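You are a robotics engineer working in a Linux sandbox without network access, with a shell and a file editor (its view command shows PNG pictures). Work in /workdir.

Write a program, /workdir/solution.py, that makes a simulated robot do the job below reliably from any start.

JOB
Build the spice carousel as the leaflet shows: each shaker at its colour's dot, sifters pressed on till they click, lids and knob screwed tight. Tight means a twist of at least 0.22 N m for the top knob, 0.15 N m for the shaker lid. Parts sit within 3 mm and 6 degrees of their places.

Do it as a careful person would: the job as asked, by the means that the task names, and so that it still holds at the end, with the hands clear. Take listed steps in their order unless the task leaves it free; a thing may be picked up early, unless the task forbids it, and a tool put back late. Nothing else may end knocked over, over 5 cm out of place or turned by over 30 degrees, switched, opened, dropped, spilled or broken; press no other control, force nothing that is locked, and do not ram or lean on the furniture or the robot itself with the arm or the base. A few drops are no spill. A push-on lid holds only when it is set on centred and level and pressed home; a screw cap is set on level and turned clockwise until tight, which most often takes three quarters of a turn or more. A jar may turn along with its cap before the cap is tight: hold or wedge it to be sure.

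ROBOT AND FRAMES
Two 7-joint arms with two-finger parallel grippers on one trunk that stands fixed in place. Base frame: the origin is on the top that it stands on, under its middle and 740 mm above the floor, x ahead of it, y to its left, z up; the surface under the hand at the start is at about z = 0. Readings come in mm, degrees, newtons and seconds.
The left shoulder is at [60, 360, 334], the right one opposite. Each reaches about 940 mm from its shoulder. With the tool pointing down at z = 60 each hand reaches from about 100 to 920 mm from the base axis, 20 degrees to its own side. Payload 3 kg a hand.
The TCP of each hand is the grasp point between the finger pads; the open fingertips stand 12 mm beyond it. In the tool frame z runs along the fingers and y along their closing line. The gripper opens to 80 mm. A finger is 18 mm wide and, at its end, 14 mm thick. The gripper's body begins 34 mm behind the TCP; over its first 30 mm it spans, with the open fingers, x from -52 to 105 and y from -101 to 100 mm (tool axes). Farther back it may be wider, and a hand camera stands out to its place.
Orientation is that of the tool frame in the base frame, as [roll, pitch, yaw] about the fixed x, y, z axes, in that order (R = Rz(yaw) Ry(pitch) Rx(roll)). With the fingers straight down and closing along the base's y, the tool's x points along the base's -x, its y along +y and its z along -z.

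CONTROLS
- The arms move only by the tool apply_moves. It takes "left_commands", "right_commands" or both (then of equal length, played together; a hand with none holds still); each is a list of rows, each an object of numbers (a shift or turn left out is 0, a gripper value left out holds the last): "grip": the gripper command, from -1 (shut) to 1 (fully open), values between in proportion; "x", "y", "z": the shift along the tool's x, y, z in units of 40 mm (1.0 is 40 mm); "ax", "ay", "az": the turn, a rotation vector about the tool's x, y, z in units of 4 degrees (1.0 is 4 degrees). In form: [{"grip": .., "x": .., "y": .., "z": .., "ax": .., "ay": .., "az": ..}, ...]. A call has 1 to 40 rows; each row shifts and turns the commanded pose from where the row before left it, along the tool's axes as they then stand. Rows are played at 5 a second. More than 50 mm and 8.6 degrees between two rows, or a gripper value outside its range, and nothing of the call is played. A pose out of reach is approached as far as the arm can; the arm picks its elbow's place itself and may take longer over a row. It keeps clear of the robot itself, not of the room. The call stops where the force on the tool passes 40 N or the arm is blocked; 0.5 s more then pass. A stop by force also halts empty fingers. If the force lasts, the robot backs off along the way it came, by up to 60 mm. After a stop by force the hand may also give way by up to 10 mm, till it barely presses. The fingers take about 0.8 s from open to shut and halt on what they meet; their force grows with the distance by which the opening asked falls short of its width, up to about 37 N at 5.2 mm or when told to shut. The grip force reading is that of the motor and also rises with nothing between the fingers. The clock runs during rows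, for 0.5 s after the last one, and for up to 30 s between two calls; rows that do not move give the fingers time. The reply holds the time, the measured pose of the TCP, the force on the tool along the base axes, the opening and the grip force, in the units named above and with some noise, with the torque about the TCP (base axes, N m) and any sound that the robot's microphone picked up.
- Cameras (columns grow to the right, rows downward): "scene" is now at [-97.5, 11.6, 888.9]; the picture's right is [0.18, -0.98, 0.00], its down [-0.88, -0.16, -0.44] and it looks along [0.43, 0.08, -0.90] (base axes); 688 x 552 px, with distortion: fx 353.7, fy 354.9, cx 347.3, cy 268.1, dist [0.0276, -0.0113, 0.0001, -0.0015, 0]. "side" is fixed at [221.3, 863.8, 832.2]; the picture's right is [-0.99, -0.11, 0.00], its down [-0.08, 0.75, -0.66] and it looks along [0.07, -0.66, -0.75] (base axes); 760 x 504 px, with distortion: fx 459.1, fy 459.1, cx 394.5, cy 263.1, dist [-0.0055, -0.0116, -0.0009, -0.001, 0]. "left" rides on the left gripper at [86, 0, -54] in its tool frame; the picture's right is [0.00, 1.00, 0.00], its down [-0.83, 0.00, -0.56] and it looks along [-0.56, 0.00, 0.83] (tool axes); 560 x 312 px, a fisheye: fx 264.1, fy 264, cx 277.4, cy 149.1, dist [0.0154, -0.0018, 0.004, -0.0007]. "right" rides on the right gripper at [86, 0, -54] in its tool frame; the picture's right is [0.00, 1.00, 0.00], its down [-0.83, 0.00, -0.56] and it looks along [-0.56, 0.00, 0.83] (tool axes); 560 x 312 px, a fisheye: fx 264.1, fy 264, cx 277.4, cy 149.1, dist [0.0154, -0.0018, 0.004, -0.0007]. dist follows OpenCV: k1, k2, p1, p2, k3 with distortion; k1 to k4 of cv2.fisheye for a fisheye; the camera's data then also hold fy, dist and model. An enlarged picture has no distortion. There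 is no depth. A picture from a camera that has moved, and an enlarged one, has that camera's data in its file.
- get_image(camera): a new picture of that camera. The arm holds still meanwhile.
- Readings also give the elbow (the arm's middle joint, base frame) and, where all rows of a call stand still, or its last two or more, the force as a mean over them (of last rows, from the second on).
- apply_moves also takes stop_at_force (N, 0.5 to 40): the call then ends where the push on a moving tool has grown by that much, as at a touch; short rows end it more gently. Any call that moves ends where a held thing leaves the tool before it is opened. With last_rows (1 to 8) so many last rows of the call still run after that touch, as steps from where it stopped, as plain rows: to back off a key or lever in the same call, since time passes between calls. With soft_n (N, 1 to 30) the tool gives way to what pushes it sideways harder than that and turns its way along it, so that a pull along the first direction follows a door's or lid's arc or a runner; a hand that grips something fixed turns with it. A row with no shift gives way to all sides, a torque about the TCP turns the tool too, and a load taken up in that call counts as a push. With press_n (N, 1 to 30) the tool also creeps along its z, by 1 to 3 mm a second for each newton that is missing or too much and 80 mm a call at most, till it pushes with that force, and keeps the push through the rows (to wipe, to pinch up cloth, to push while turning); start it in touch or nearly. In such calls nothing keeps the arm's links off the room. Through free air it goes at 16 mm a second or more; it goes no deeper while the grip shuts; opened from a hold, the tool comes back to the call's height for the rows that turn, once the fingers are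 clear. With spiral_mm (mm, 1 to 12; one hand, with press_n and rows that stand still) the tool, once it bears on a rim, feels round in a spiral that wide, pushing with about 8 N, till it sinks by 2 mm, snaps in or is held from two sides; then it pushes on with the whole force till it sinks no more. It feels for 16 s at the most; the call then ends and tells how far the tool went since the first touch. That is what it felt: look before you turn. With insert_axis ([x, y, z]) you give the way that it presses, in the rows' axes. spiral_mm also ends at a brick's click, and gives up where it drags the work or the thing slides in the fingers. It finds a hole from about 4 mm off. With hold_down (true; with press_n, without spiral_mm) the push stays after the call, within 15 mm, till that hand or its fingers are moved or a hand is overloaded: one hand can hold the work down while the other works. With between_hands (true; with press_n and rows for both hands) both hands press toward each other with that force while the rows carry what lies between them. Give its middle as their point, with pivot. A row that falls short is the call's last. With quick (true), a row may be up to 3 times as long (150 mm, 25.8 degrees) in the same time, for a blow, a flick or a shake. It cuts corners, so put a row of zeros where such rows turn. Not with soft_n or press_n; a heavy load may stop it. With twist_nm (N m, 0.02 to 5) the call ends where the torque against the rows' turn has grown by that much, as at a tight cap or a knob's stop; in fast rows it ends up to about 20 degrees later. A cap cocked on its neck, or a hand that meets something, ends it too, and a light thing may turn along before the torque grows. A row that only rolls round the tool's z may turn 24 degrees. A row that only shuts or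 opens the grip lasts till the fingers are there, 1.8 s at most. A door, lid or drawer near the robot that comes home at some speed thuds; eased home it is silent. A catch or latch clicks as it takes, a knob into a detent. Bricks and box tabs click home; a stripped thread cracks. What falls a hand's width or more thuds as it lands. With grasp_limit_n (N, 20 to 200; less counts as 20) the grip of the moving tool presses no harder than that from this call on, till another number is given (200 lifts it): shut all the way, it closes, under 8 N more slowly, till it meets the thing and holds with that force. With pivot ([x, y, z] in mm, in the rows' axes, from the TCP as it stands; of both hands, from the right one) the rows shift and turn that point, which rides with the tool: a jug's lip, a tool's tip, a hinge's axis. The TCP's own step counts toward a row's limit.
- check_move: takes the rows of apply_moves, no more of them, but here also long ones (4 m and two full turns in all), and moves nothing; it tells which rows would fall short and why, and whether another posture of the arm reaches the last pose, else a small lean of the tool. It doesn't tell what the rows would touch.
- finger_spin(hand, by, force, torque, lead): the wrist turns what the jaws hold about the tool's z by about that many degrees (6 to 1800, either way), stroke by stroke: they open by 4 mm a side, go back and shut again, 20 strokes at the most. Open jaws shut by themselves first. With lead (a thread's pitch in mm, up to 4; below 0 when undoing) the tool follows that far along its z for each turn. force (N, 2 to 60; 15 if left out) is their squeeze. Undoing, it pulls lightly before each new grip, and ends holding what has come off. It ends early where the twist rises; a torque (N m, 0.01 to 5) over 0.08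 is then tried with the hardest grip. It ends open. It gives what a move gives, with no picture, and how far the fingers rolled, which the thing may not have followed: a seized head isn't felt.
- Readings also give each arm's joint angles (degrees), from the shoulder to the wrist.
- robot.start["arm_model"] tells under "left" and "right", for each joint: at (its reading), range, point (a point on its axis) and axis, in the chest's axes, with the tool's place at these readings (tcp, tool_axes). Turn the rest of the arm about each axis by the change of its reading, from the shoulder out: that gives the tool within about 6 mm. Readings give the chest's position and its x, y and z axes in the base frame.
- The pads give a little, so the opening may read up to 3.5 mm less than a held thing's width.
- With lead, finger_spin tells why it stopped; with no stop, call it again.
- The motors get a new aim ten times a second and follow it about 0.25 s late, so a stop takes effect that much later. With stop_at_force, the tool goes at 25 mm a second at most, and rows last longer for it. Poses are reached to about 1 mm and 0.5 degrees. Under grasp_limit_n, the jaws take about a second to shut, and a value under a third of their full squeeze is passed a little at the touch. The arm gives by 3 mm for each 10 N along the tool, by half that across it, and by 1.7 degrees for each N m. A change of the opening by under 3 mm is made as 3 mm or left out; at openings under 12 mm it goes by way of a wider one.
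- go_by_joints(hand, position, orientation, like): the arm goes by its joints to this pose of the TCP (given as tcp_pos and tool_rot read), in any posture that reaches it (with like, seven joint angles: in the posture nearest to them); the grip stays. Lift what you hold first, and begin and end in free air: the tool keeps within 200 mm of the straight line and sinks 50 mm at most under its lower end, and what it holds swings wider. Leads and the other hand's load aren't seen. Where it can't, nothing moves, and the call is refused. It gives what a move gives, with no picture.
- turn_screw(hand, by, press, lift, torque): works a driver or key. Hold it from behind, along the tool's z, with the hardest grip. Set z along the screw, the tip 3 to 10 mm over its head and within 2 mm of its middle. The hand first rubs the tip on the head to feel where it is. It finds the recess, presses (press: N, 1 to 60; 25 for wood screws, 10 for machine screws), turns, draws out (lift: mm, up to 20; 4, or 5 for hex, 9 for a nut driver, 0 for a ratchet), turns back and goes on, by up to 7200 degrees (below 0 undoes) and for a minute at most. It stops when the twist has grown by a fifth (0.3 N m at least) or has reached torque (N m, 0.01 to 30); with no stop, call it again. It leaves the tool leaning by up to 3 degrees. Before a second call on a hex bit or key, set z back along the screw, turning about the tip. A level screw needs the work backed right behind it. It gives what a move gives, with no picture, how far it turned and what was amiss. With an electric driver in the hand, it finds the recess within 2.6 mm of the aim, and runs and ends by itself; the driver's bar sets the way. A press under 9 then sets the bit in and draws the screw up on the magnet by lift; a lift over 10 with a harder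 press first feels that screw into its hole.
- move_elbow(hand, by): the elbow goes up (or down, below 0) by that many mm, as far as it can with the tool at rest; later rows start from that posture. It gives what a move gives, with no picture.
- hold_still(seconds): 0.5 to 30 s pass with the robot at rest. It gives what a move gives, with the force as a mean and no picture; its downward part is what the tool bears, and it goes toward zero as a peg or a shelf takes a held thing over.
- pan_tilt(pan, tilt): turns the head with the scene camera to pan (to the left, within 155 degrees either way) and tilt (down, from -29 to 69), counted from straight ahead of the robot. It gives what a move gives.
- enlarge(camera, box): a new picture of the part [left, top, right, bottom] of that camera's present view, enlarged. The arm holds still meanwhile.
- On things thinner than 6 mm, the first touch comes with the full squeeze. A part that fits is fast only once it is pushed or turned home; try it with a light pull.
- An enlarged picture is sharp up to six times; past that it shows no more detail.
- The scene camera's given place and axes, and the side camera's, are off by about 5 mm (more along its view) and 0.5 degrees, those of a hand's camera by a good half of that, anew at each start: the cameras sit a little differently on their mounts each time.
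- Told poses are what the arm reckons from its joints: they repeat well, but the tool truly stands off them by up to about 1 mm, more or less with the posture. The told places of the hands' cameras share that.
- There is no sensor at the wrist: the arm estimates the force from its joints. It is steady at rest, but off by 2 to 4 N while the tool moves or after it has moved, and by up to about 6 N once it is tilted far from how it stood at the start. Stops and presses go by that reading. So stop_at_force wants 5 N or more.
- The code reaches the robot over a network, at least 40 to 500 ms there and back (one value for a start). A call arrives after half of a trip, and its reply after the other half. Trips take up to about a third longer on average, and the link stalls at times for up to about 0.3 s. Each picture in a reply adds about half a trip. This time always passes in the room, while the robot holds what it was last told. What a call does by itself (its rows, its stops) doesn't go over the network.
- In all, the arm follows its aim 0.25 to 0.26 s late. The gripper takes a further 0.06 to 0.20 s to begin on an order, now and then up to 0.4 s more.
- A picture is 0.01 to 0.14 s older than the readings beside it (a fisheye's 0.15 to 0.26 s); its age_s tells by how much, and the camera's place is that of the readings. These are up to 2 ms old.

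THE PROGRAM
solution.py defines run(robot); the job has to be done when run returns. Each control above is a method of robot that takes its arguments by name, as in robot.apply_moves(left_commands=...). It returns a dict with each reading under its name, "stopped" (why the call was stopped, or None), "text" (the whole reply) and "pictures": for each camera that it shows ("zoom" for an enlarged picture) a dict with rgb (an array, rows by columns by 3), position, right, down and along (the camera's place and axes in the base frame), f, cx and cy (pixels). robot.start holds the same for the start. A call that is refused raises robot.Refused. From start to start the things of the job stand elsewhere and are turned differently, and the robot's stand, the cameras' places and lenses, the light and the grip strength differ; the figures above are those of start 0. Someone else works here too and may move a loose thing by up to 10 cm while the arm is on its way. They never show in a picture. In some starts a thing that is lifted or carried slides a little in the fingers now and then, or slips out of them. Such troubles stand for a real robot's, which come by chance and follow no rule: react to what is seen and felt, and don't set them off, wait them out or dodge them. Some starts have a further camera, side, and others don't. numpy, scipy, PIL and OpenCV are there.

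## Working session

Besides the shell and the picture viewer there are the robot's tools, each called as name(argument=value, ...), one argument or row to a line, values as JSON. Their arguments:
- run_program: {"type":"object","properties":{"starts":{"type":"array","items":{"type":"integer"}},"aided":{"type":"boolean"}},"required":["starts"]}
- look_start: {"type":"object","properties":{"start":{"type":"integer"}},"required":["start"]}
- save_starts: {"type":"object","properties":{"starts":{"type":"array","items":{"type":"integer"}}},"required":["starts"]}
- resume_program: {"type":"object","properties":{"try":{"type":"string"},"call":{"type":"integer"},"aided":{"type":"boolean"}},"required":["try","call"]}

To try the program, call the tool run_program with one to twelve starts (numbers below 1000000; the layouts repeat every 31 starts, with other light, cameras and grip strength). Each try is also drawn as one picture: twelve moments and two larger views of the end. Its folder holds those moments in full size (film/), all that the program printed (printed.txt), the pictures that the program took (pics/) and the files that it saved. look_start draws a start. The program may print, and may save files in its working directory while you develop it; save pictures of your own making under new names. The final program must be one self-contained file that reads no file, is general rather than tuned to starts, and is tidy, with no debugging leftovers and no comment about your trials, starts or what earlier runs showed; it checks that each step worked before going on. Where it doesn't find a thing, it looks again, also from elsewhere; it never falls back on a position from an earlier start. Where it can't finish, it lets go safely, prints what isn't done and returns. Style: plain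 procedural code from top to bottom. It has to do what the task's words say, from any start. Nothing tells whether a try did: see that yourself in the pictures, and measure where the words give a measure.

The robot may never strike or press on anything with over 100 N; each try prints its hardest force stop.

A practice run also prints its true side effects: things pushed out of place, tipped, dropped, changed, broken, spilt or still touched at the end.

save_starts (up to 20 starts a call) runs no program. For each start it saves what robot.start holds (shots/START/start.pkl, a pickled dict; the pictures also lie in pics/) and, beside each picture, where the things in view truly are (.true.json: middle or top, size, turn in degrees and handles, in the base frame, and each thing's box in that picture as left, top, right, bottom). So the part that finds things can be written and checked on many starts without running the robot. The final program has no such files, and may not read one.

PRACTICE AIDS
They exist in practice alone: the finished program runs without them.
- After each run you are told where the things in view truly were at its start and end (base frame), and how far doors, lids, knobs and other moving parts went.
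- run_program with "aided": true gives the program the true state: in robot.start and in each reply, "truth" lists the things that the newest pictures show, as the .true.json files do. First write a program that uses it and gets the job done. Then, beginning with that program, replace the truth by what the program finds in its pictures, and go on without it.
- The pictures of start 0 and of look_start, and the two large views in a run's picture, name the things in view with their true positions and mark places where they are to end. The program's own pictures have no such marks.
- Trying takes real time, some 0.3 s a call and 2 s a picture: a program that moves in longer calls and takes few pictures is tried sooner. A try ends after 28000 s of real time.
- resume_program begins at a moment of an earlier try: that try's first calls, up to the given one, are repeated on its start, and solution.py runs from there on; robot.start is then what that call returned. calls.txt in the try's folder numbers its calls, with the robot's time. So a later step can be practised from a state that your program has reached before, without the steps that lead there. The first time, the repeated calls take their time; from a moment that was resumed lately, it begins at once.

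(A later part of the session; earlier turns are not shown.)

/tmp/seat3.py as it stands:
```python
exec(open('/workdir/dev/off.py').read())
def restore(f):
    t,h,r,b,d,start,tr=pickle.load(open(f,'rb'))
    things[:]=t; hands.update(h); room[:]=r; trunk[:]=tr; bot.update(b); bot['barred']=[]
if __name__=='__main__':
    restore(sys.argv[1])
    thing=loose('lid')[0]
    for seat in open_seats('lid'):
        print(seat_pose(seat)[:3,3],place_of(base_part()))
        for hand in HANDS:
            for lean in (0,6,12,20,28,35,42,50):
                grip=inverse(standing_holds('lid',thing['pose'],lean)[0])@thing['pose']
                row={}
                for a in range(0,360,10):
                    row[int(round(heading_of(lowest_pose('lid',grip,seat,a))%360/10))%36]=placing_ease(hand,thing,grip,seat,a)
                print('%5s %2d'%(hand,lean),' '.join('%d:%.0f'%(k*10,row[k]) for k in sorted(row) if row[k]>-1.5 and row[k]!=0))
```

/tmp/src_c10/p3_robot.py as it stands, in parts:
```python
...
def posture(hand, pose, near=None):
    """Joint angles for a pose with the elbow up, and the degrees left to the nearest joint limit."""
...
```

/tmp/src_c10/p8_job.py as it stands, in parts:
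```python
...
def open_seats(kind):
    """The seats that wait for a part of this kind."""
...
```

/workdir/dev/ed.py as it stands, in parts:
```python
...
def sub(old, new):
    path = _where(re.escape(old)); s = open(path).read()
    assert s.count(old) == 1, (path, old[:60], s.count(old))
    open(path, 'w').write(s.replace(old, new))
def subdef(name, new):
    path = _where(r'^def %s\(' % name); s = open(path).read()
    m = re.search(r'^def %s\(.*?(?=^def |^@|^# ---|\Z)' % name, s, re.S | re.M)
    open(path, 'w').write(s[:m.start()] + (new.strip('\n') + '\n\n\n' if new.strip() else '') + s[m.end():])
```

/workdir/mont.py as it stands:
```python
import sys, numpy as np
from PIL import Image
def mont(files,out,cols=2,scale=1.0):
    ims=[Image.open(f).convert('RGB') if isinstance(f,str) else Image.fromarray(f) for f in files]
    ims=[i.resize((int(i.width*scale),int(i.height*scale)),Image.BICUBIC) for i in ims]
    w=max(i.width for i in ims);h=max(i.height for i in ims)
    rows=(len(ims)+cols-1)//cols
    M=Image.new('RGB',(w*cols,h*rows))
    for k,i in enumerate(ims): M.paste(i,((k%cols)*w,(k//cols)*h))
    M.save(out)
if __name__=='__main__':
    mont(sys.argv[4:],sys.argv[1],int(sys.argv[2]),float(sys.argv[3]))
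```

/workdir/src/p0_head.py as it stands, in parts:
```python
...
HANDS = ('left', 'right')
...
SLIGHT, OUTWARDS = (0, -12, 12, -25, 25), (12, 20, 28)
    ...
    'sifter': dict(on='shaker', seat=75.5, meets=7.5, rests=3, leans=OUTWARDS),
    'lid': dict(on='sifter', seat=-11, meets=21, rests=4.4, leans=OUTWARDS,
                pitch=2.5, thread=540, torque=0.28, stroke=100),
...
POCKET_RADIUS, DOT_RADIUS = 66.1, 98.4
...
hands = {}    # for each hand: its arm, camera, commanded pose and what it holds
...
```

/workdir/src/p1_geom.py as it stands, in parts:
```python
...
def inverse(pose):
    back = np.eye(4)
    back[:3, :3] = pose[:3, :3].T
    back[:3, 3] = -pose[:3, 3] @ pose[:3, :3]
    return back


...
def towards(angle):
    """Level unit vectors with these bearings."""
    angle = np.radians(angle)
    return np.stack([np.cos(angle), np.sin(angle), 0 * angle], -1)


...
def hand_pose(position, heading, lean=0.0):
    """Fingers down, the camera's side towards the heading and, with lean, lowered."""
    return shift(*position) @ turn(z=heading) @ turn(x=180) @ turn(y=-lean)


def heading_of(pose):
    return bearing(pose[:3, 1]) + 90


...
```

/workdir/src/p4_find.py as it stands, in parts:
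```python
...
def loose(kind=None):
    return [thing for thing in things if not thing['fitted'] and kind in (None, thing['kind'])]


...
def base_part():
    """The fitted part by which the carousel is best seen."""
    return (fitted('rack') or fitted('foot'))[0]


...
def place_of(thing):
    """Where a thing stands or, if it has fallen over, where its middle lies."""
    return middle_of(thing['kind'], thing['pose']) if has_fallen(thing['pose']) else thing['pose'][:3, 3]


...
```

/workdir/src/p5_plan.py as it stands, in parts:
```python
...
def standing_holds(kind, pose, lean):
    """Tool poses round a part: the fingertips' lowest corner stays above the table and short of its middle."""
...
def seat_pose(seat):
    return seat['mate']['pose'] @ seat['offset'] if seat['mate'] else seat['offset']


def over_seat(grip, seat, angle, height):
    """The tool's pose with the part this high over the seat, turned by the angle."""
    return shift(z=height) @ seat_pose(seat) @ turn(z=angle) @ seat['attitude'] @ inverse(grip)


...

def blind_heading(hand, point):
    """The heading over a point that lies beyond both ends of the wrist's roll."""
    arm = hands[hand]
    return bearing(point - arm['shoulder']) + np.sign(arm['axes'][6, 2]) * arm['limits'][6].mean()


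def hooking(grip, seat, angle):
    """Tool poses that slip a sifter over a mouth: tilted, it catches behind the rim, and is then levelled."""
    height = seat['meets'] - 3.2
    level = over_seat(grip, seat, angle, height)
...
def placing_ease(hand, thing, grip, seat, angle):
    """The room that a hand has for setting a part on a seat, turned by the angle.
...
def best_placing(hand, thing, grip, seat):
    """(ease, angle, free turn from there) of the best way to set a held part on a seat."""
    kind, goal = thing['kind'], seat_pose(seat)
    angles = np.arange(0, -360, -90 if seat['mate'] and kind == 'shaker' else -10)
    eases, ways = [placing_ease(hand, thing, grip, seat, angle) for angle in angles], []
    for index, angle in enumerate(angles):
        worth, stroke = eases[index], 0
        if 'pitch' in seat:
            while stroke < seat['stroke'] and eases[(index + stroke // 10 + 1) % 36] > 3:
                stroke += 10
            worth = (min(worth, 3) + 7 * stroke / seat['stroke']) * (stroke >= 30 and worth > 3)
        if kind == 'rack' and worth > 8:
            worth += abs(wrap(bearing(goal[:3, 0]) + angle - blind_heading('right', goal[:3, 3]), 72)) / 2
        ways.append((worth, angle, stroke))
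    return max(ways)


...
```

```bash
cd /workdir && cat src/p7_work.py
```

```text
# ---------------------------------------------------------------- handling parts

def fit_in_hand(picture, kind, pose, reach):
    """A held part's pose in a picture, free to have slid and swung between the fingers."""
    axes, middle = picture['tool'][:3, :3].T, picture['tool'][:3, 3]
    for swings in (np.arange(-28, 29, 4), np.arange(-3, 4, 1.5))[reach < 5:]:
        edges = edges_in_view(picture, kind, pose)
        if len(edges[0]) < 12:
            return pose, 0.0
        poses = [nudged(pose, middle, np.r_[0, 0, 0, swing * axes[1]]) for swing in sorted(swings, key=abs)]
        pose, step = coarse_match(picture, edges, poses, axes[[0, 2]], reach)
        reach = 2 * step
    freedom = [np.r_[3 * axes[0], 0, 0, 0], np.r_[0.3 * axes[1], 0, 0, 0], np.r_[2 * axes[2], 0, 0, 0],
               np.r_[0, 0, 0, 3 * axes[1]]]
    if SYMMETRY[kind]:
        freedom += [np.r_[0, 0, 0, 3 * pose[:3, 2]], np.r_[0, 0, 0, 0.5 * axes[0]]]
    pose = refine([(picture, edges)], pose, freedom, 0.5)
    return pose, agreement(picture, pose, edges)


def snap_load(hand, kind, pose):
    height = RIMS[kind][0][1]
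    return snap(hand, carry(pose, [0, 0, height / 2]), 1.15 * max(RADIUS[kind], height / 2) + 8)


def look_in_hand(hand):
    """Measures anew how the part sits in the fingers, against the look that it had when taken.

    Tells whether it could be made out.
    """
    load = hands[hand]['load']
    kind, pose = load['thing']['kind'], tool(hand) @ load['grip'] @ inverse(load['bias'])
    picture = snap_load(hand, kind, pose)
    seen, worth = fit_in_hand(picture, kind, pose, 2)
    if worth < 0.88 * load['worth']:
        seen, worth = max((seen, worth), fit_in_hand(picture, kind, pose, 12), key=lambda fit: fit[1])
    if worth > 0.6 * load['worth']:
        load['grip'] = inverse(tool(hand)) @ seen @ load['bias']
    return worth > 0.6 * load['worth']


def take(hand, thing, grasp):
    """Grips a loose thing and notes how it sits in the fingers. One that is not plainly upright may be askew."""
    kind, pose, level = thing['kind'], thing['pose'], level_of(thing['pose'])
    grip, askew = inverse(grasp) @ pose, level or has_fallen(pose)
    travel(hand, grasp @ shift(z=-70), opening(kind, grip))
    if not level:
        pose, worth = locate(hand, thing, 8, SYMMETRY[kind] / 8)
        if worth < (0.4 if askew else 0.5) or apart(pose[:3, 3], thing['pose'][:3, 3]) > 7:
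            lose_sight_of(thing)
            raise Setback('the %s is no longer where it was' % kind)
        pose[2, 3] *= askew
        way = top_of(kind, pose) - top_of(kind, thing['pose'])
        grasp, thing['pose'] = shift(*way[:2]) @ grasp, pose
    go(hand, [grasp], rest=1)
    go(hand, [], 0)
    if abs(gap_of(hand) - width_in(kind, grip)) > 3.5:
        raise Setback('the fingers have missed the %s' % kind)
    across = unit(tool(hand)[:3, 1] * [1, 1, 0])
    pose = shift(*across * (across @ (tool(hand) - pose @ inverse(grip))[:3, 3])) @ pose
    seen, worth = fit_in_hand(snap_load(hand, kind, pose), kind, pose, 8 if level else 3)
    if SYMMETRY[kind]:
        pose = pose @ turn(z=bearing((inverse(pose) @ seen)[:3, 0]))
    if askew:
        pose = seen
    elif apart(top_of(kind, seen), top_of(kind, pose)) > 1:
        pose = shift(*(top_of(kind, seen) - top_of(kind, pose))[:2]) @ pose
    hands[hand]['load'] = dict(thing=thing, grip=inverse(tool(hand)) @ pose, bias=inverse(seen) @ pose, worth=worth)


def lift(hand):
    """Raises the gripped part straight off the table or out of a seat, then backs away along the fingers."""
    rise = 26 if level_of(hands[hand]['load']['thing']['pose']) else 6
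    go(hand, [shift(z=rise) @ tool(hand), shift(z=rise) @ tool(hand) @ shift(z=rise - 70)], stride=20)


def let_go(hand, rise=65):
    """Opens the fingers where they stand and draws the hand up."""
    thing, grip = hands[hand]['load']['thing'], hands[hand]['load']['grip']
    thing['pose'], hands[hand]['load'] = upright(tool(hand) @ grip), None
    move(hand, [], opening(thing['kind'], grip))
    go(hand, [shift(z=rise) @ tool(hand)], stride=24, rest=2)


def put_down(hand, spot):
    """Sets the held part down on a spot of the table."""
    load = hands[hand]['load']
    worth, angle, _ = best_placing(hand, load['thing'], load['grip'], spot)
    if worth <= 0:
        raise Setback('no room to set the %s down' % load['thing']['kind'])
    travel(hand, over_seat(load['grip'], spot, angle, hover_height(spot)))
    sure = look_in_hand(hand)
    go(hand, [over_seat(load['grip'], spot, angle, 8 if sure else 25)], stride=24, rest=2)
    move(hand, [over_seat(load['grip'], spot, angle, -2 if sure else -20)], stride=2, stop_at_force=7)
    check_load(hand)
    let_go(hand)
    load['thing']['pose'] = seat_pose(spot) @ turn(z=angle) @ spot['attitude']


def follow_carousel(hand, reach=8):
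    """Looks where the carousel stands now and moves what is known of its parts along.

    Tells whether it was there.
    """
    base = base_part()
    pose, worth = locate(hand, base, reach, min(reach, SYMMETRY[base['kind']] / 2))
    if worth > 0.42:
        pose[2, 3] = base['pose'][2, 3]
        change = upright(pose @ inverse(base['pose']))
        for part in fitted():
            part['pose'] = change @ part['pose']
    return worth > 0.42


def height_over(hand, seat):
    """How far the held part is above its seat."""
    return (tool(hand) @ hands[hand]['load']['grip'])[2, 3] - seat_pose(seat)[2, 3]


def tilt_in(hand):
    """How far the held part is off level."""
    return tilt_of(tool(hand) @ hands[hand]['load']['grip'])


def downwards(hand):
    return -tool(hand)[2, :3]


def sight_seat(hand, kind, mate):
    """Looks, from over the seat, where the part that bears it stands now."""
    if kind != 'rack' and not follow_carousel(hand):
        raise Setback('the carousel is not where it was')
    if mate['kind'] not in ('foot', 'rack'):
        pose, worth = locate(hand, mate, 4, SYMMETRY[mate['kind']] / 15)
        if worth < 0.42:
            raise Setback('the %s is not where it was' % mate['kind'])
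        mate['pose'] = pose


def close_in(hand, seat, angle, height):
    """Measures the grip anew and, if the hand then has room, brings the part to this height over its seat."""
    load = hands[hand]['load']
    if not look_in_hand(hand):
        raise Setback('the %s does not sit in the fingers as it should' % load['thing']['kind'])
    roomy = placing_ease(hand, load['thing'], load['grip'], seat, angle) > 0
    if roomy:
        go(hand, [over_seat(load['grip'], seat, angle, height)], stride=24, rest=2)
    return roomy


def bring(hand, seat):
    """Lifts the gripped part and sets it on its seat, or over the rod. Tells how far the hand can turn it there."""
    load = hands[hand]['load']
    kind = load['thing']['kind']
    lift(hand)
    for attempt in range(4):
        worth, angle, stroke = best_placing(hand, load['thing'], load['grip'], seat)
        if worth <= 0:
            raise Setback('no room to set the %s on its place' % kind)
        travel(hand, over_seat(load['grip'], seat, angle, hover_height(seat)))
        sight_seat(hand, kind, seat['mate'])
        if (close_in(hand, seat, angle, seat['meets'] + 12) and close_in(hand, seat, angle, seat['meets'] + 4)
                and lower_onto(hand, seat, angle, attempt or kind != 'shaker')):
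            return stroke
        go(hand, [shift(z=hover_height(seat) - height_over(hand, seat)) @ tool(hand)], stride=15)
    raise Setback('the %s will not go onto its place' % kind)


def lower_onto(hand, seat, angle, feel):
    """Lowers the held part till it sinks no more and, with feel, finds the way in. Tells whether it is down."""
    load = hands[hand]['load']
    kind = load['thing']['kind']
    if kind == 'sifter':
        return hook_on(hand, seat, angle)
    goal = lowest_pose(kind, load['grip'], seat, angle)
    if kind not in ('ring', 'rack'):
        goal = shift(z=seat['rests'] - 2) @ goal
    for _ in range(4):
        before = height_over(hand, seat)
        move(hand, [goal], stride=3, stop_at_force=7)
        check_load(hand)
        if not seat['rests'] + 2 < height_over(hand, seat) < before - 0.5:
            break
    if feel and height_over(hand, seat) > seat['rests'] + 2:
        move(hand, [], rest=5, press_n=8, spiral_mm=3, insert_axis=downwards(hand).tolist())
        check_load(hand)
        if height_over(hand, seat) < seat['meets'] - 2:
            move(hand, [shift(z=goal[2, 3] - tool(hand)[2, 3]) @ tool(hand)], stop_at_force=8)
    return height_over(hand, seat) < seat['rests'] + 2


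def clicked():
    return 'snap' in bot['heard'] or 'click' in bot['heard']


def hook_on(hand, seat, angle):
    """Slips the held sifter over its shaker's mouth. Tells whether it is down and level."""
    load, bot['heard'] = hands[hand]['load'], ''
    move(hand, hooking(load['grip'], seat, angle), stride=3, rest=1)
    check_load(hand)
    return clicked() or look_in_hand(hand) and height_over(hand, seat) < seat['rests'] + 2 and tilt_in(hand) < 4


def press_sifter(hand, seat):
    """Lets the sifter go and presses it with the shut fingertips till it clicks."""
    let_go(hand, 28)
    slant = lean_of(tool(hand))
    touch = hand_pose(carry(seat_pose(seat), [0, 0, HEIGHT['sifter'] + 5]), heading_of(tool(hand)), slant)
    touch = touch @ shift(-9 * np.sign(slant), 0, -12)
    go(hand, [shift(z=6) @ touch], 0, rest=4)
    idle, step = push_of(hand), rows_through(np.eye(4), [shift(*1.4 * downwards(hand))], 40)
    move(hand, [touch], rest=1, stride=4)
    for _ in range(14):
        if clicked() or bot['stopped'] or push_of(hand) - idle > 30:
            break
        call('apply_moves', **{hand + '_commands': step})
    hands[hand]['aim'] = tool(hand)
    move(hand, [shift(z=20) @ tool(hand)], stride=10)
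    go(hand, [shift(z=40) @ tool(hand)], opening('sifter'), rest=2)


def swing_round(hand, centre, angle, sink=0.0, **options):
    """Turns the tool about the vertical through a point, anticlockwise, sinking as it goes."""
    start, count = hands[hand]['aim'], int(abs(angle) / 8.2) + 1
    return move(hand, [shift(z=-sink * share) @ spun(start, centre, angle * share)
                       for share in np.linspace(0, 1, count + 1)[1:]], **options)


def twist(hand, asked):
    """The torque against a clockwise turn, by the reading and by the wrist's lag behind the asked heading."""
    reading = -np.array(bot[hand + '_moment']) @ tool(hand)[:3, 2]
    return (reading + wrap(heading_of(tool(hand)) - asked) / WRIST_GIVE) / 2


def tighten(hand, centre, asked, angle, torque):
    """Turns clockwise in small steps, pushing so that the carousel stays. Tells whether the twist was reached."""
    idle, twists = push_of(hand), []
    for turned in range(3, int(angle) + 1, 3):
        if swing_round(hand, centre, -3, np.clip((idle + 8 - push_of(hand)) * ARM_GIVE, 0, 1)):
            break
        twists.append(twist(hand, asked - turned))
        if len(twists) > 2 and np.mean(twists[-3:]) > torque:
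            move(hand, [shift(z=max(push_of(hand) - idle, 0) * ARM_GIVE) @ hands[hand]['aim']])
            return True
    return False


def grip_anew(hand, kind, centre, pose):
    """Opens the fingers, turns the hand back to the pose and shuts them again."""
    load, hands[hand]['load'] = hands[hand]['load'], None
    move(hand, [], opening(kind))
    swing_round(hand, centre, (heading_of(pose) - heading_of(tool(hand)) + 20) % 360 - 20, rest=2)
    settle_at(hand, pose)
    go(hand, [], 0)
    if abs(gap_of(hand) - GRIP[kind][1]) > 3.5:
        raise Setback('the fingers have missed the %s' % kind)
    hands[hand]['load'] = load


def screw_down(hand, seat, stroke, free):
    """Turns the held knob or lid clockwise, stroke by stroke. Tells after how many degrees it was tight, or None.

    For the first degrees the thread runs free; the twist felt there is the measure for the rest.
    It gives up where the part sinks too far or pulls the hand off the axis.
    """
    load, start, idle = hands[hand]['load'], tool(hand), [0.1]
    kind, centre = load['thing']['kind'], (start @ load['grip'])[:3, 3]
    for turned in range(0, int(free) + 720, stroke):
        if turned:
            grip_anew(hand, kind, centre, shift(z=tool(hand)[2, 3] - start[2, 3]) @ start)
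        quick, asked = np.clip(free - turned, 0, stroke), heading_of(tool(hand))
        move(hand, [shift(z=-1.5) @ hands[hand]['aim']])
        if quick and swing_round(hand, centre, -quick, seat['pitch'] * quick / 360, rest=1, twist_nm=0.7):
            free = 0
            continue
        if quick:
            idle.append(twist(hand, asked - quick))
        if tighten(hand, centre, asked - quick, stroke - quick, seat['torque'] + np.median(idle)):
            return turned + stroke
        if height_over(hand, seat) < -4 or apart((tool(hand) @ load['grip'])[:3, 3], centre) > 3.2:
            break
    return None
```

```bash
cd /workdir && cat src/p8_job.py; cat dev/debug.py
```

```text
# ---------------------------------------------------------------- the job

def recover():
    """Frees the hands after a setback: what is still held is put down, and they rise."""
    for hand in HANDS:
        load = hands[hand]['load']
        hands[hand]['aim'] = tool(hand)
        if has_lost(hand):
            load['thing']['pose'] = upright(tool(hand) @ load['grip'])
            lose_sight_of(load['thing'])
            hands[hand]['load'] = load = None
        if load:
            spots = (spot for spot in itertools.chain(*free_spots(load['thing'], hand))
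                     if best_placing(hand, load['thing'], load['grip'], spot)[0] > 3)
            spot = next(spots, None)
            if not spot:
                raise Setback('no free spot for the %s' % load['thing']['kind'])
            put_down(hand, spot)
        elif tool(hand)[2, 3] < 200:
            move(hand, [], min(max(gap_of(hand) + 13, 40), 80))
            move(hand, [tool(hand) @ shift(z=-50)], stride=20)


def persist(step, *arguments):
    """Carries out a step, and after a setback frees the hands and tries again. Tells whether it worked."""
    bot['barred'], deadline = [], bot['time_s'] + PATIENCE
    for attempt in itertools.takewhile(lambda _: bot['time_s'] < deadline, range(12)):
        try:
            if attempt:
                recover()
            if attempt == 7:
                bot['barred'] = []
            bot['attempt'] = attempt
            step(*arguments)
            return True
        except (Setback, bot['robot'].Refused) as setback:
            print('%.0f s: %s' % (bot['time_s'], setback))
    return False


def fresh(kind, key):
    """The loose part of this kind that the key ranks first, upright and just seen from near by."""
    for _ in range(4):
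        gather()
        thing = min(loose(kind), key=key)
        if level_of(thing['pose']) or (thing := confirm(thing)) and not has_fallen(thing['pose']):
            return thing
    raise Setback('the %s cannot be made out' % kind)


def carry_to(thing, spots):
    """Takes a thing to one of the spots. Tells whether there was a way."""
    plan = plan_carry(thing, spots)
    if plan:
        hand, grasp, spot = plan
        take(hand, thing, grasp)
        lift(hand)
        put_down(hand, spot)
    return bool(plan)


def set_aside(thing, seats=()):
    """Moves a thing to where it is out of the way and easier to take or, if it is hemmed in, a neighbour."""
    for other in sorted(loose(), key=lambda other: apart(place_of(other), place_of(thing))):
        if apart(place_of(other), place_of(thing)) < ELBOW_ROOM + RADIUS[other['kind']]:
            hand = next_hand(other, seats if other is thing else ())
            if any(carry_to(other, spots) for spots in free_spots(other, hand, thing)):
                return
    raise Setback('no way to take the %s' % thing['kind'])


def gather():
    """Finds the parts that have gone astray, and stands up those that have fallen over."""
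    for _ in range(8):
        search(lambda: not missing(things), [bot['last_seen']])
        if not fallen():
            return
        thing = confirm(fallen()[0])
        if thing and has_fallen(thing['pose']):
            set_aside(thing)
            confirm(thing)
    raise Setback('a part that has fallen over cannot be stood up')


def stand_foot():
    """The foot is stood where both hands can work on it, with nothing in the way."""
    if bot['site'] is None:
        bot['site'] = choose_site(fresh('foot', lambda thing: thing['blur']))
    for _ in range(14):
        gather()
        look_round(bot['site'])
        crowd = [thing for thing in loose() if thing['kind'] != 'foot' and is_in_the_way(thing)]
        if crowd:
            thing = confirm(max(crowd, key=lambda thing: HEIGHT[thing['kind']]))
            if thing:
                set_aside(thing)
        else:
            foot = fresh('foot', lambda thing: thing['blur'])
            if apart(place_of(foot), bot['site']) < 8:
                foot.update(fitted=True, pose=shift(*place_of(foot)[:2]))
                return
            if not carry_to(foot, [spot_at(bot['site'])]):
                set_aside(foot)
    raise Setback('the place for the carousel is not clear yet')


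def look_at_seats(picture, kind):
    """Notes a part that has come to lie on a seat: as fitted if sliding down the rod is all it needs."""
    things[:] = [thing for thing in things if thing['fitted'] or not level_of(thing['pose'])]
    stacked = kind in ('ring', 'rack', 'sleeve')
    for seat in open_seats(kind):
        best = (0.5, None)
        for height in (0,) if stacked else (seat['rests'], seat['meets']):
            guess = shift(z=height) @ seat_pose(seat)
            pose, worth = match_part(picture, kind, guess, 4, SYMMETRY[kind] / 2, solids_of(fitted()))
            if worth > best[0] and looks_like(picture, LOOKS[kind][:1], guess, table_colour(picture)):
                best = (worth + 0.1, shift(*guess[:3, 3] - pose[:3, 3]) @ pose)
        if best[1] is not None:
            things.append(dict(kind=kind, pose=best[1], fitted=stacked, mate=seat['mate'], blur=0, seen=bot['time_s']))


def find_carousel():
    """Looks where the carousel stands, what lies on its seats and which pocket has which dot."""
    for hand in viewpoints(place_of(base_part())):
        base = base_part()
        found = follow_carousel(hand, 25) or follow_carousel(hand, 110)
        if found and base['kind'] == 'rack' and not fitted('shaker'):
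            found = base['pockets'] = read_dots(bot['picture'], base['pose'], screens_round(hand, base, things))
        if found or due()[0] == 'rack':
            look_at_seats(bot['picture'], due()[0])
        if found:
            base['fitted'] = len(fitted()) > 1 or apart(place_of(base), bot['site']) < 15
            return
    raise Setback('the carousel cannot be made out')


def open_seats(kind):
    """The seats that wait for a part of this kind."""
    if kind == 'shaker':
        rack, taken = base_part(), [shaker['spice'] for shaker in fitted('shaker')]
        return [dict(seat_on(rack, kind, pocket), spice=name) for name, pocket in rack['pockets'].items()
                if name not in taken]
    return [seat_on(mate, kind) for mate in fitted(FIT[kind]['on'])
            if not any(part['mate'] is mate for part in fitted(kind))]


def check_seated(hand, thing, seat, sure=False):
    """Looks whether a part sits on its seat, as a click or a twist may have made sure, and notes it as fitted."""
    kind, goal = thing['kind'], seat_pose(seat)
    thing['pose'] = goal
    pose, worth = locate(hand, thing, 4, {'rack': 36, 'shaker': 6}.get(kind, 0))
    seated = worth > 0.42 and apart(pose[:3, 3], goal[:3, 3]) < 3.5 and abs(pose[2, 3] - goal[2, 3]) < 2.3
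    if not (seated or sure):
        lose_sight_of(thing)
        raise Setback('the %s does not sit on its place' % kind)
    if seated:
        thing['pose'] = shift(z=goal[2, 3] - pose[2, 3]) @ pose
    thing.update(fitted=True, mate=seat['mate'], spice=seat.get('spice'))


def next_part(kind):
    """A loose part of this kind and the plan to take it to its seat; one that is badly placed is first moved."""
    for _ in range(3):
        thing = fresh(kind, lambda thing: apart(place_of(thing), bot['site']))
        spice = name_spice(thing) if kind == 'shaker' else None
        seats = [seat for seat in open_seats(kind) if seat.get('spice') == spice]
        plan = plan_carry(thing, [seat for seat in seats if apart(seat_pose(seat)[:3, 3], place_of(thing)) < 10] or seats)
        if plan:
            return thing, *plan
        set_aside(thing, seats)
    raise Setback('no way to bring the %s to its place' % kind)


def fit_stacked(thing, hand, grasp, seat):
    """Puts the ring, rack or sleeve over the rod, or a shaker into its pocket."""
    if thing['kind'] == 'rack':
        grip = inverse(grasp) @ thing['pose']
        travel(hand, shift(z=100) @ lowest_pose('rack', grip, seat, best_placing(hand, thing, grip, seat)[1]))
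        if not follow_carousel(hand):
            raise Setback('the foot is not where it was')
    take(hand, thing, grasp)
    bring(hand, seat)
    let_go(hand)
    check_seated(hand, thing, seat)


def fit_sifter(thing, hand, grasp, seat):
    take(hand, thing, grasp)
    bring(hand, seat)
    press_sifter(hand, seat)
    check_seated(hand, thing, seat, clicked())


def fit_screwed(thing, hand, grasp, seat):
    """Screws the knob or a lid tight. One that sits on its thread already is not lifted off."""
    grip, on_seat = inverse(grasp) @ thing['pose'], level_of(thing['pose'])
    if on_seat:
        _, angle, stroke = best_placing(hand, thing, grip, seat)
        grasp = over_seat(grip, seat, angle, on_seat - seat_pose(seat)[2, 3])
    take(hand, thing, grasp)
    if on_seat and height_over(hand, seat) < seat['rests'] + 2.5 and tilt_in(hand) < 6:
        free = max(height_over(hand, seat) - 1.5, 0) * 360 / seat['pitch']
    else:
        stroke, free = bring(hand, seat), seat['thread'] - 15
    turned = screw_down(hand, seat, stroke, free)
    if turned and thing['kind'] == 'lid':
        swing_round(hand, seat_pose(seat)[:3, 3], 5.5)
    let_go(hand)
    if not turned:
        raise Setback('the %s has not become tight' % thing['kind'])
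    check_seated(hand, thing, seat, turned > seat['thread'] - 60)


def advance():
    """Does the leaflet's next step."""
    things[:] = [thing for thing in things if thing['fitted'] or thing['kind'] in due()]
    if fitted() and (bot['attempt'] or due()[0] == 'shaker' and not fitted('shaker')):
        find_carousel()
    if fitted():
        kind = due()[0]
        fit = fit_screwed if 'pitch' in FIT[kind] else fit_sifter if kind == 'sifter' else fit_stacked
        fit(*next_part(kind))
    else:
        stand_foot()


def withdraw():
    recover()
    park_both()


def run(robot):
    set_up(robot)
    if survey():
        while due() and persist(advance):
            pass
    if not persist(withdraw):
        for hand in HANDS:
            if hands[hand]['load']:
                move(hand, [shift(z=-tool(hand)[2, 3]) @ tool(hand)], stride=5, stop_at_force=6)
                move(hand, [], 80)
                move(hand, [shift(z=100) @ tool(hand)], stride=20)
    for kind in due():
        print('not done: %d x %s' % (COUNT[kind] - len(fitted(kind)), kind))


# ================================================================ development logging
import pickle, os, time, traceback
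np.set_printoptions(precision=1, suppress=True, linewidth=200)
DBG = dict(n=0, depth=0)
def log(*a):
    with open('log.txt', 'a') as f: print('%6.1f c%d' % (bot.get('time_s', 0), DBG.get('calls', 0)), ' ' * DBG['depth'], *a, file=f)
def ps(pose): return '(%.1f %.1f %.1f y%.1f t%.1f)' % (*pose[:3, 3], bearing(pose[:3, 0]), tilt_of(pose))
def hs(pose): return '(%.1f %.1f %.1f h%.1f l%.1f)' % (*pose[:3, 3], heading_of(pose), lean_of(pose))
def keep(pic, name, items=(), **extra):
    DBG['n'] += 1
    d = {k: v for k, v in pic.items() if k not in ('field', 'rgb')}
    d.update(jpg=cv2.imencode('.jpg', pic['rgb'], [1, 93])[1], items=[(k, p.copy()) for k, p in items], **extra)
    pickle.dump(d, open('e%03d_%s.pkl' % (DBG['n'], name), 'wb'))
    return 'e%03d' % DBG['n']
def traced(name, before=None, after=None):
    inner = globals()[name]
    def outer(*a, **k):
        if before: log(name, before(*a, **k)); DBG['depth'] += 1
        try: r = inner(*a, **k)
        except Exception as e:
            if not getattr(e, 'logged', 0): log('!!', name, repr(e)[:300]); e.logged = 1
            raise
        finally:
            if before: DBG['depth'] -= 1
        if after: log(name, '->', after(r, *a, **k))
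        return r
    globals()[name] = outer
_call = call
def call(control, **k):
    r = _call(control, **k); DBG['calls'] = DBG.get('calls', 0) + 1
    std = ('time_s', 'left_', 'right_', 'chest', 'head', 'left joints', 'right joints', 'stopped in', 'stops so far')
    rest = [l[:200] for l in r['text'].splitlines() if not l.startswith(std)] if control != 'enlarge' else []
    if r['stopped'] or rest:
        h = k.get('hand') or ('left' if 'left_commands' in k else 'right')
        log('  .', (r['stopped'] or '').split(';')[0].replace('the force on the tool changed by as much as was asked', 'touch')[11:170], rest or '', hs(tool(h)), 'F', r[h + '_wrist_force'], 'M', r[h + '_moment'], 'gap', gap_of(h))
    return r
def st(h): return '%s F%s M%s gap %s' % (hs(tool(h)), bot[h + '_wrist_force'], bot[h + '_moment'], gap_of(h))
traced('take_in', None, lambda r, p: keep(p, 'wide', [(t['kind'], t['pose']) for t in things], room=room + trunk, fitted=[(t['kind'], t['pose']) for t in fitted()]) + ' ' + ' '.join('%s(%.0f,%.0f)' % (t['kind'], *place_of(t)[:2]) for t in loose() if t['seen'] == bot['time_s'] and 'tool' in p) + ' | %d loose' % len(loose()))
traced('locate', None, lambda r, h, t, *a: '%s %s %s was %s w %.2f' % (keep(bot['picture'], t['kind'], [(t['kind'], r[0])], guess=t['pose'], others=[(o['kind'], o['pose']) for o in things if o is not t]), t['kind'], ps(r[0]), ps(t['pose']), r[1]))
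traced('fit_in_hand', None, lambda r, p, kind, pose, reach: '%s %s reach %s shift %s turn %s w %.2f' % (keep(p, 'held' + kind, [(kind, r[0])], guess=pose), kind, reach, (r[0][:3, 3] - pose[:3, 3]) @ p['tool'][:3, :3], rotation_vector(r[0] @ inverse(pose)) @ p['tool'][:3, :3], r[1]))
traced('calibrate', lambda h: h, lambda r, h: np.array2string(hands[h]['mount'], precision=2))
traced('correct_head', None, lambda r, o, f: '%s %s leaflet %s table %s' % (keep(o, 'overview', room=list(room)), ps(bot['head_error']), ps(inverse(room[2][0])), [float(bot['table'][k]) for k in ('back', 'right', 'left')]))
traced('choose_site', None, lambda r, f: '%s foot %s' % (r, place_of(f)))
traced('plan_carry', None, lambda r, t, s: '%s %s %s' % (t['kind'], place_of(t), r and (r[0], hs(r[1]), ps(seat_pose(r[2])))))
traced('next_part', lambda k: '=========== ' + k); traced('fit_screwed'); traced('fit_sifter'); traced('fit_stacked'); traced('grip_anew', None, lambda r, h, *a: st(h))
traced('take', lambda h, t, g: h + ' ' + t['kind'], lambda r, h, *a: st(h))
traced('bring', lambda h, s: h, lambda r, h, s: 'stroke %s over %.1f off %s %s J %s' % (r, height_over(h, s), ((tool(h) @ hands[h]['load']['grip'])[:2, 3] - seat_pose(s)[:2, 3]), st(h), joints_of(h).round()))
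traced('tighten', None, lambda r, h, c, asked, angle, torque: '%s angle %s limit %.2f %s' % (r, angle, torque, st(h)))
traced('screw_down', None, lambda r, h, *a: '%s %s' % (r, st(h)))
traced('twist', None, lambda r, h, asked: '%.2f lag %.1f Fz %.1f %s' % (r, wrap(heading_of(tool(h)) - asked), push_of(h), hs(tool(h))))
traced('press_sifter', None, lambda r, h, l: '%s' % clicked())
traced('read_dots', None, lambda r, *a: r)
traced('spice_of', None, lambda r, c, k: '%s %s' % (r, c.round(2).tolist()))
traced('put_down', lambda h, s: '%s %s' % (h, seat_pose(s)[:2, 3]))
traced('lower_onto', None, lambda r, h, s, *a: '%s over %.1f %s' % (r, height_over(h, s), st(h)))
traced('recover', lambda: '')
traced('scan_fallen', None, None); traced('set_aside', lambda t, *a: '%s %s' % (t['kind'], ps(t['pose'])))
_sf = scan_fallen
def scan_fallen(p, kinds, s):
    r = _sf(p, kinds, s)
    if kinds: log('scan_fallen', kinds, [(t['kind'], place_of(t).round(), round(bearing(t['pose'][:3, 2])), round(t['blur'])) for t in r])
    return r
_lose = lose_sight_of
def lose_sight_of(t): log('lose_sight_of', t['kind'], place_of(t)); _lose(t)
traced('find_carousel', lambda: ''); traced('search', None, None); traced('travel', None, None); traced('check_seated', None, None)
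_persist = persist
def persist(step, *a):
    pickle.dump((things, hands, room, {k: v for k, v in bot.items() if k not in ('robot', 'pictures', 'picture')}, DBG, bot['robot'].start, trunk), open('state_c%04d.pkl' % DBG.get('calls', 0), 'wb'))
    return _persist(step, *a)
RESUME = None
def restore(robot):
    t, h, r, b, d, start, *rest = pickle.load(open(RESUME, 'rb'))
    trunk[:] = rest[0] if rest else r[3:11]
    r = r if rest else r[:3] + r[11:]
    now = {k: v for k, v in robot.start.items() if k != 'pictures'}
    robot.start.update(start)
    things[:] = t; hands.update(h); room[:] = r; bot.update(b, robot=robot); bot.setdefault('last_seen', bot.get('last seen', np.zeros(3))); bot.update(now); DBG.update(d)
_set_up, _survey = set_up, survey
def set_up(robot): restore(robot) if RESUME else _set_up(robot)
def survey(): return RESUME or _survey()
_run = run
def run(robot):
    t0 = time.process_time()
    try: _run(robot)
    except Exception: log(traceback.format_exc()); raise
    log('END cpu %.0f' % (time.process_time() - t0), [(t['kind'], t.get('spice'), ps(t['pose'])) for t in fitted()])
_swing = swing_to
def swing_to(h, p, halvings=2):
    n = DBG.get('calls', 0); _swing(h, p, halvings)
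    if halvings == 2 and (DBG.get('calls', 0) > n + 1 or abs(joints_of(h)[2]) > 15): log('swing_to odd', h, DBG.get('calls', 0) - n, hs(p), joints_of(h).round())
STEPS = 999
_persist2 = persist
def persist(step, *a):
    global STEPS
    if step is advance:
        STEPS -= 1
        if STEPS < 0: return False
    return _persist2(step, *a)
```

```bash
cd /workdir && ls runs/036_start37/state_c* | tail -4; ls runs/036_start36/state_c* | tail -6; cat /tmp/seat4.py; cat dev/ed.py; cat dev/fake.py | head -150
```

```text
runs/036_start37/state_c0900.pkl
runs/036_start37/state_c0970.pkl
runs/036_start37/state_c1040.pkl
runs/036_start37/state_c1703.pkl
runs/036_start36/state_c0347.pkl
runs/036_start36/state_c0370.pkl
runs/036_start36/state_c0462.pkl
runs/036_start36/state_c0495.pkl
runs/036_start36/state_c0525.pkl
runs/036_start36/state_c0827.pkl
import sys; a=sys.argv; __name__='x'
exec(open('/tmp/seat3.py').read())
restore(a[1]); thing=loose('lid')[0]; seat=open_seats('lid')[0]; goal=seat_pose(seat)[:3,3]
beneath=[p for p in fitted() if apart(place_of(p),goal)<10]; solids=obstacles(goal,thing,*beneath); pts=hand_points(opening('lid'))
print(hands['right']['limits'], blind_heading('right',goal), blind_heading('right',place_of(base_part())))
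for hand,leans in(('right',(12,20,28)),('left',(12,))):
  for lean in leans:
    for h in range(70,220,10):
        pose=hand_pose(goal+[0,0,22],h,lean); j,sp=posture(hand,pose)
        P,bones,_=forward(hand,j); arm=np.vstack([np.linspace(bones[3],bones[4],6),carry(P,[0,0,-215])])
        spots,radii=np.vstack([arm,carry(P,pts)]),np.r_[np.full(7,62),np.zeros(len(pts))]
        print(hand,lean,h,'spare %.0f world %.1f own %.0f'%(sp,np.min(distance(spots,solids)-radii),np.min(distance(spots,trunk+hands[other_hand(hand)]['parked'])-radii)),j.round()) if lean!=28 else None
import re, glob
def _where(pattern):
    hits = [f for f in sorted(glob.glob('/workdir/src/p*.py')) if re.search(pattern, open(f).read(), re.M)]
    assert len(hits) == 1, (pattern, hits)
    return hits[0]
def sub(old, new):
    path = _where(re.escape(old)); s = open(path).read()
    assert s.count(old) == 1, (path, old[:60], s.count(old))
    open(path, 'w').write(s.replace(old, new))
def subdef(name, new):
    path = _where(r'^def %s\(' % name); s = open(path).read()
    m = re.search(r'^def %s\(.*?(?=^def |^@|^# ---|\Z)' % name, s, re.S | re.M)
    open(path, 'w').write(s[:m.start()] + (new.strip('\n') + '\n\n\n' if new.strip() else '') + s[m.end():])
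#!/usr/bin/env python3
"""fake.py STATE_START SEED...: runs the planner on a kinematic stand-in for the robot"""
import sys, copy, os, io, contextlib
exec(open('/workdir/dev/off.py').read())
class Refused(Exception): pass
W = dict(truth=[], log=[], calls=0)
def setpose(h, T, joints):
    bot[h + '_tcp_pos'] = T[:3, 3].tolist(); bot[h + '_tool_rot'] = Rotation.from_matrix(T[:3, :3]).as_euler('xyz', degrees=True).tolist()
    bot[h + '_joint angles'] = joints.tolist()
def call(control, **k):
    W['calls'] += 1; bot['time_s'] += 1; bot['stopped'] = None
    if control == 'go_by_joints':
        setpose(k['hand'], pose_of(k['position'], k['orientation']), np.array(k['like']))
    if control == 'apply_moves':
        h = 'left' if 'left_commands' in k else 'right'; T = tool(h); j = joints_of(h)
        for r in k[h + '_commands']:
            T = T @ shift(*[40 * r.get(a, 0) for a in 'xyz']) @ turn(*[4 * r.get(a, 0) for a in ('ax', 'ay', 'az')])
            if 'grip' in r: bot[h + '_finger_gap'] = (r['grip'] + 1) * 40 or W.get('width', 0)
        j, spare = posture(h, T, j)
        if spare < -1: W['log'].append('LIMIT %s %s %.0f' % (h, T[:3, 3].round(), spare))
        setpose(h, T, j)
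    return bot
def snap(hand, point, radius): return dict(point=np.array(point), radius=radius)
def scene_snap(point, radius): return dict(point=np.array(point), radius=radius)
def take_in(p):
    for t in W['truth']:
        if not t['fitted'] and apart(place_of(t), p['point']) < 200:
            t['seen'] = bot['time_s']
            if not any(t is o for o in things): things.append(t)
    bot['time_s'] += 0.1
def locate(hand, thing, reach, swing=0):
    bot['picture'] = None; W['last'] = thing
    return thing['pose'].copy(), 0.8
def fit_in_hand(picture, kind, pose, reach): return pose, 0.8
def snap_load(*a): return None
def read_label(*a): return W['last']['name']
def read_dots(*a): return dict(zip(DOTS, range(5)))
def clicked(): return True
def look_at_seats(*a): pass
def screw_down(hand, seat, stroke, free): W["strokes"].append(int(stroke)); return 9999
_put = put_down
def put_down(hand, spot):
    t = hands[hand]['load']['thing']; W['moves'].append('%s%s>%s' % (t['kind'], place_of(t)[:2].astype(int), seat_pose(spot)[:2, 3].astype(int))); _put(hand, spot)
_take = take
def take(hand, thing, grasp):
    W['width'] = width_in(thing['kind'], inverse(grasp) @ thing['pose'])
    if has_fallen(thing['pose']): W['moves'].append('LYING %s %s lean %.0f roll %.0f w %.0f' % (thing['kind'], hand, lean_of(grasp), np.degrees(np.arcsin(grasp[2, 1])), W['width']))
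    _take(hand, thing, grasp)
_let = let_go
def let_go(hand, *a):
    if abs(lean_of(tool(hand))) > 35: W['moves'].append('DOWN lean %.0f J %s' % (lean_of(tool(hand)), joints_of(hand).round()))
    _let(hand, *a)
def topple(rng, kind):
    x = [t for t in loose(kind)][0]
    others = solids_of(t for t in things if t is not x) + room + trunk
    for k in range(500):
        pose = lying_pose(kind, place_of(x) + rng.normal(0, 45, 3), rng.uniform(0, 360))
        if distance(carry(pose, part_points(kind)), others).min() > 2: x['pose'] = pose; return
def state(s):
    d = sorted(glob.glob('/workdir/runs/01[78]_start%d' % s))[-1]
    for f in sorted(glob.glob(d + '/state_c*.pkl')):
        st = pickle.load(open(f, 'rb'))
        if len(st[0]) >= 20 and st[3].get('site') is None and st[1]['right']['mount'].any(): best = st
    return best, d
def trial(s, seed):
    (t, h, r, b, _, start), d = state(s)
    class R: pass
    robot = R(); robot.start = start; robot.Refused = Refused
    set_up(robot); ov = load(d + '/e*_overview.pkl'); ov['camera'] = b['head_error'] @ ov['camera']; map_room(ov); map_clutter(ov, t); bot['stopped'] = None
    for hand in HANDS:
        T = hand_pose(*PARK[hand]); setpose(hand, T, posture(hand, T)[0]); hands[hand]['aim'] = T
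    rng = np.random.default_rng(seed); names = iter(DOTS); placed = []; left = dict(COUNT)
    for x in sorted(t, key=lambda x: (-RADIUS[x['kind']], x['blur'])):
        if not left[x['kind']]: continue
        left[x['kind']] -= 1
        for k in range(300 if seed else 0):
            p = place_of(x) * [1, 1, 0] + np.r_[rng.normal(0, 50 + k / 5, 2), 0]
            tb = bot['table']; R_ = RADIUS[x['kind']]
            if (distance(p + [0, 0, 20], room + trunk) > R_ + 12 and 80 < p[0] < tb['back'] - R_ - 30 and tb['right'] + R_ + 30 < p[1] < tb['left'] - R_ - 30
                    and distance(p + [0, 0, 120], room[2:3]) > R_ and all(apart(p, place_of(o)) > R_ + RADIUS[o['kind']] + 25 for o in placed)):
                x['pose'] = shift(*p) @ turn(z=rng.uniform(0, 360)); break
        x['pose'][2, 3] = 0; x['seen'] = 0
        if x['kind'] == 'shaker': x['name'] = next(names)
        placed.append(x)
    W.update(truth=placed, log=[], moves=[], strokes=[], calls=0); things[:] = placed
    t0 = time.time(); out = io.StringIO()
    with contextlib.redirect_stdout(out):
        F = os.environ.get('F')
        while due() and persist(advance):
            if F and due() and due()[0] == {'sleeve': 'sleeve', 'knob': 'knob'}.get(F, 'shaker') and len(fitted('shaker')) in ((0,) if F in ('sleeve', 'knob') else (3,)):
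                W['moves'] = []; topple(rng, F)
                ok = persist(gather); print('x: fallen %s %s' % (ok, [place_of(t).round() for t in fallen()])); break
        persist(withdraw)
    msgs = [l.split(': ', 1)[1] for l in out.getvalue().splitlines()]
    print(s, seed, '' if os.environ.get('F') else 'DUE %s %s' % (due()[0], [place_of(x)[:2].round() for x in loose(due()[0])]) if due() else 'ok', '%.0fs' % (time.time() - t0), 'site', bot['site'] is not None and bot['site'][:2].round(), 'moves', len(W['moves']), 'strokes', W['strokes'], {m: msgs.count(m) for m in msgs}, W['log'][:3], flush=True)
    if os.environ.get('V'): print(W['moves'])
if __name__ == '__main__':
    for a in sys.argv[1:]:
        s, seed = map(int, a.split(':')); trial(s, seed)
```

```bash
cd /workdir && cat /tmp/seat3.py; cat dev/off.py; cat > /tmp/seat5.py <<'E'
import sys; a=sys.argv; __name__='x'
exec(open('/tmp/seat3.py').read())
restore(a[1]); thing=loose('lid')[0]; seat=open_seats('lid')[0]; goal=seat_pose(seat)[:3,3]
for hand in HANDS:
  for lean in (12,20,28,0,-12,-20,-28):
    hold=standing_holds('lid',thing['pose'],lean)[0]; grip=inverse(hold)@thing['pose']
    w,ang,st=best_placing(hand,thing,grip,seat)
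    print(hand,lean,'%.1f'%w,st,'h %.0f'%heading_of(over_seat(grip,seat,ang,0)))
site=place_of(base_part())
for h in range(80,160,5):
    j,sp=posture('right',hand_pose(site*[1,1,0]+66*towards(h)+[0,0,116],h,20)); print(h,j[6].round(),round(sp),end=' | ')
print(hands['right']['limits'][6], blind_heading('right',site))
E
OMP_NUM_THREADS=1 python3 /tmp/seat5.py runs/036_start37/state_c1040.pkl
```

```text
exec(open('/workdir/dev/off.py').read())
def restore(f):
    t,h,r,b,d,start,tr=pickle.load(open(f,'rb'))
    things[:]=t; hands.update(h); room[:]=r; trunk[:]=tr; bot.update(b); bot['barred']=[]
if __name__=='__main__':
    restore(sys.argv[1])
    thing=loose('lid')[0]
    for seat in open_seats('lid'):
        print(seat_pose(seat)[:3,3],place_of(base_part()))
        for hand in HANDS:
            for lean in (0,6,12,20,28,35,42,50):
                grip=inverse(standing_holds('lid',thing['pose'],lean)[0])@thing['pose']
                row={}
                for a in range(0,360,10):
                    row[int(round(heading_of(lowest_pose('lid',grip,seat,a))%360/10))%36]=placing_ease(hand,thing,grip,seat,a)
                print('%5s %2d'%(hand,lean),' '.join('%d:%.0f'%(k*10,row[k]) for k in sorted(row) if row[k]>-1.5 and row[k]!=0))
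# offline helpers: loads the src parts as one namespace
import glob, pickle, sys, time, json
import numpy as np
np.set_printoptions(precision=2, suppress=True, linewidth=170)
for _f in sorted(glob.glob('/workdir/src/p*.py')):
    exec(compile(open(_f).read(), _f, 'exec'))
sys.path.insert(0, '/workdir')
from mont import mont
def oldpic(f, d=np.zeros(6), gap=80):
    p = pickle.load(open(f, 'rb')) if isinstance(f, str) else f
    R = np.c_[p['right'], p['down'], p['along']]; u, _, vt = np.linalg.svd(R)
    C = np.eye(4); C[:3, :3] = u @ vt; C[:3, 3] = p['position']
    C = C @ shift(*d[:3]) @ turn(*d[3:])
    hand = []
    if 'tcp' in p:
        T = np.eye(4); T[:3, 3], T[:3, :3] = p['tcp']; hand = hand_solids(T, gap)
    return dict(rgb=p['rgb'], camera=C, f=p['f'], centre=np.array([p['cx'], p['cy']]), field=edge_field(p['rgb']), hand=hand)
def overlay(pic, items, scale=1.0):
    im = cv2.resize(pic['rgb'], None, fx=scale, fy=scale, interpolation=cv2.INTER_CUBIC)
    for kind, pose in items:
        pts = edges_in_view(pic, kind, pose)[0]
        for u in (project(pic, carry(pose, pts)) + 0.5) * scale - 0.5:
            cv2.circle(im, (int(u[0] * 16), int(u[1] * 16)), 14, (0, 255, 0), -1, cv2.LINE_AA, 4)
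    return im
def startpic(s, cam='scene'):
    p = pickle.load(open('/workdir/shots/%d/start.pkl' % s, 'rb'))['pictures'].get(cam)
    if p is None: return None
    K = np.array([[p['f'], 0, p['cx']], [0, p['fy'], p['cy']], [0, 0, 1]]); K2 = K.copy(); K2[1, 1] = p['f']
    rgb = cv2.undistort(p['rgb'], K, np.array(p['dist']), None, K2)
    return picture_from(dict(p, rgb=rgb), told_camera(p), [])
def topview(pic, z=0, x=(-50, 900), y=(-750, 900), res=2.5):
    X, Y = np.meshgrid(np.arange(x[1], x[0], -res), np.arange(y[1], y[0], -res), indexing='ij')
    return sample(pic['rgb'], project(pic, np.dstack([X, Y, 0 * X + z])))
def truth_of(s):
    seen = {}
    for f in glob.glob(f'/workdir/shots/{s}/pics/*.true.json'):
        for t in json.load(open(f))['things']: seen[(t['name'], tuple(t['centre']))] = t
    short = {'carousel foot': 'foot', 'glide ring': 'ring', 'jar rack': 'rack', 'handle sleeve': 'sleeve', 'top knob': 'knob', 'shaker lid': 'lid', 'sifter': 'sifter'}
    return [(short.get(n, 'shaker'), n.split()[0], np.array(c[:2]), t['yaw']) for (n, c), t in seen.items()]
def survey_of(s):
    d = pickle.load(open(sorted(glob.glob('/workdir/runs/*_start%d/survey.pkl' % s))[-1], 'rb'))
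    for p in d['pics']: p['field'] = edge_field(p['rgb'])
    return d
def load(f):
    f = sorted(glob.glob(f))[-1]; p = pickle.load(open(f, 'rb'))
    p['rgb'] = cv2.imdecode(p['jpg'], 1); p['field'] = edge_field(p['rgb']); return p
def show(run, numbers, cols=3, scale=0.75, plain=False):
    ims = []
    for n in numbers:
        p = load('/workdir/runs/%s/e%03d_*.pkl' % (run, n)); im = p['rgb'].copy()
        for kind, pose in ([] if plain else p['items']):
            pts = edges_in_view(p, kind, pose)[0][::2]
            for u in project(p, carry(pose, pts)): cv2.circle(im, (int(u[0] * 16), int(u[1] * 16)), 16, (0, 255, 0), -1, cv2.LINE_AA, 4)
        cv2.putText(im, str(n), (5, 25), 0, 0.9, (255, 255, 0), 2); ims.append(im)
    mont(ims, '/workdir/v/a.png', cols, scale)
left 12 -0.0 0 h 137
left 20 -0.0 0 h 137
left 28 -0.0 0 h 137
left 0 -0.0 0 h 137
left -12 -0.0 0 h 137
left -20 -0.0 0 h 137
left -28 -0.0 0 h 137
right 12 -0.0 0 h 137
right 20 5.1 30 h 187
right 28 -0.0 0 h 137
right 0 -0.0 0 h 137
right -12 10.0 100 h 7
right -20 10.0 100 h 7
right -28 10.0 100 h 17
80 -195.0 14 | 85 -198.0 11 | 90 -201.0 8 | 95 -205.0 4 | 100 -208.0 1 | 105 -211.0 -2 | 110 -214.0 -5 | 115 -217.0 -8 | 120 -220.0 -11 | 125 -223.0 -14 | 130 134.0 -15 | 135 131.0 -12 | 140 128.0 -9 | 145 125.0 -6 | 150 122.0 -3 | 155 119.0 0 | [-209.  119.] 102.924487649035
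```

```bash
cd /workdir && cp -r src /tmp/src_c11 && python3 - <<'E'
exec(open('/workdir/dev/ed.py').read())
subdef('blind_heading', '''
def blind_heading(hand, point):
    """The side of a carousel at this point where a hand that leans outwards is farthest beyond its wrist's roll."""
    def roll(heading):
        pose = hand_pose(point + POCKET_RADIUS * towards(heading) + [0, 0, 90], heading, OUTWARDS[1])
        return abs(posture(hand, pose)[0][6] - hands[hand]['limits'][6].mean())

    return max(range(0, 360, 6), key=roll)
''')
sub("""    eases, ways = [placing_ease(hand, thing, grip, seat, angle) for angle in angles], []
""", """    eases, ways = [placing_ease(hand, thing, grip, seat, angle) for angle in angles], []
    blind = kind == 'rack' and blind_heading('right', goal[:3, 3])
""")
sub("angle - blind_heading('right', goal[:3, 3]), 72)) / 2", "angle - blind, 72)) / 2")
sub("seat=-11, meets=21, rests=4.4, leans=OUTWARDS,", "seat=-11, meets=21, rests=4.4, leans=OUTWARDS + (-12, -20),")
E
OMP_NUM_THREADS=1 python3 /tmp/seat5.py runs/036_start37/state_c1040.pkl | tail -1 | cut -c 230-; dev/mk 036_start37 1040
```

```text
 | 155 119.0 0 | [-209.  119.] 126
2215 lines
/workdir/runs/036_start37/state_c1040.pkl
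```

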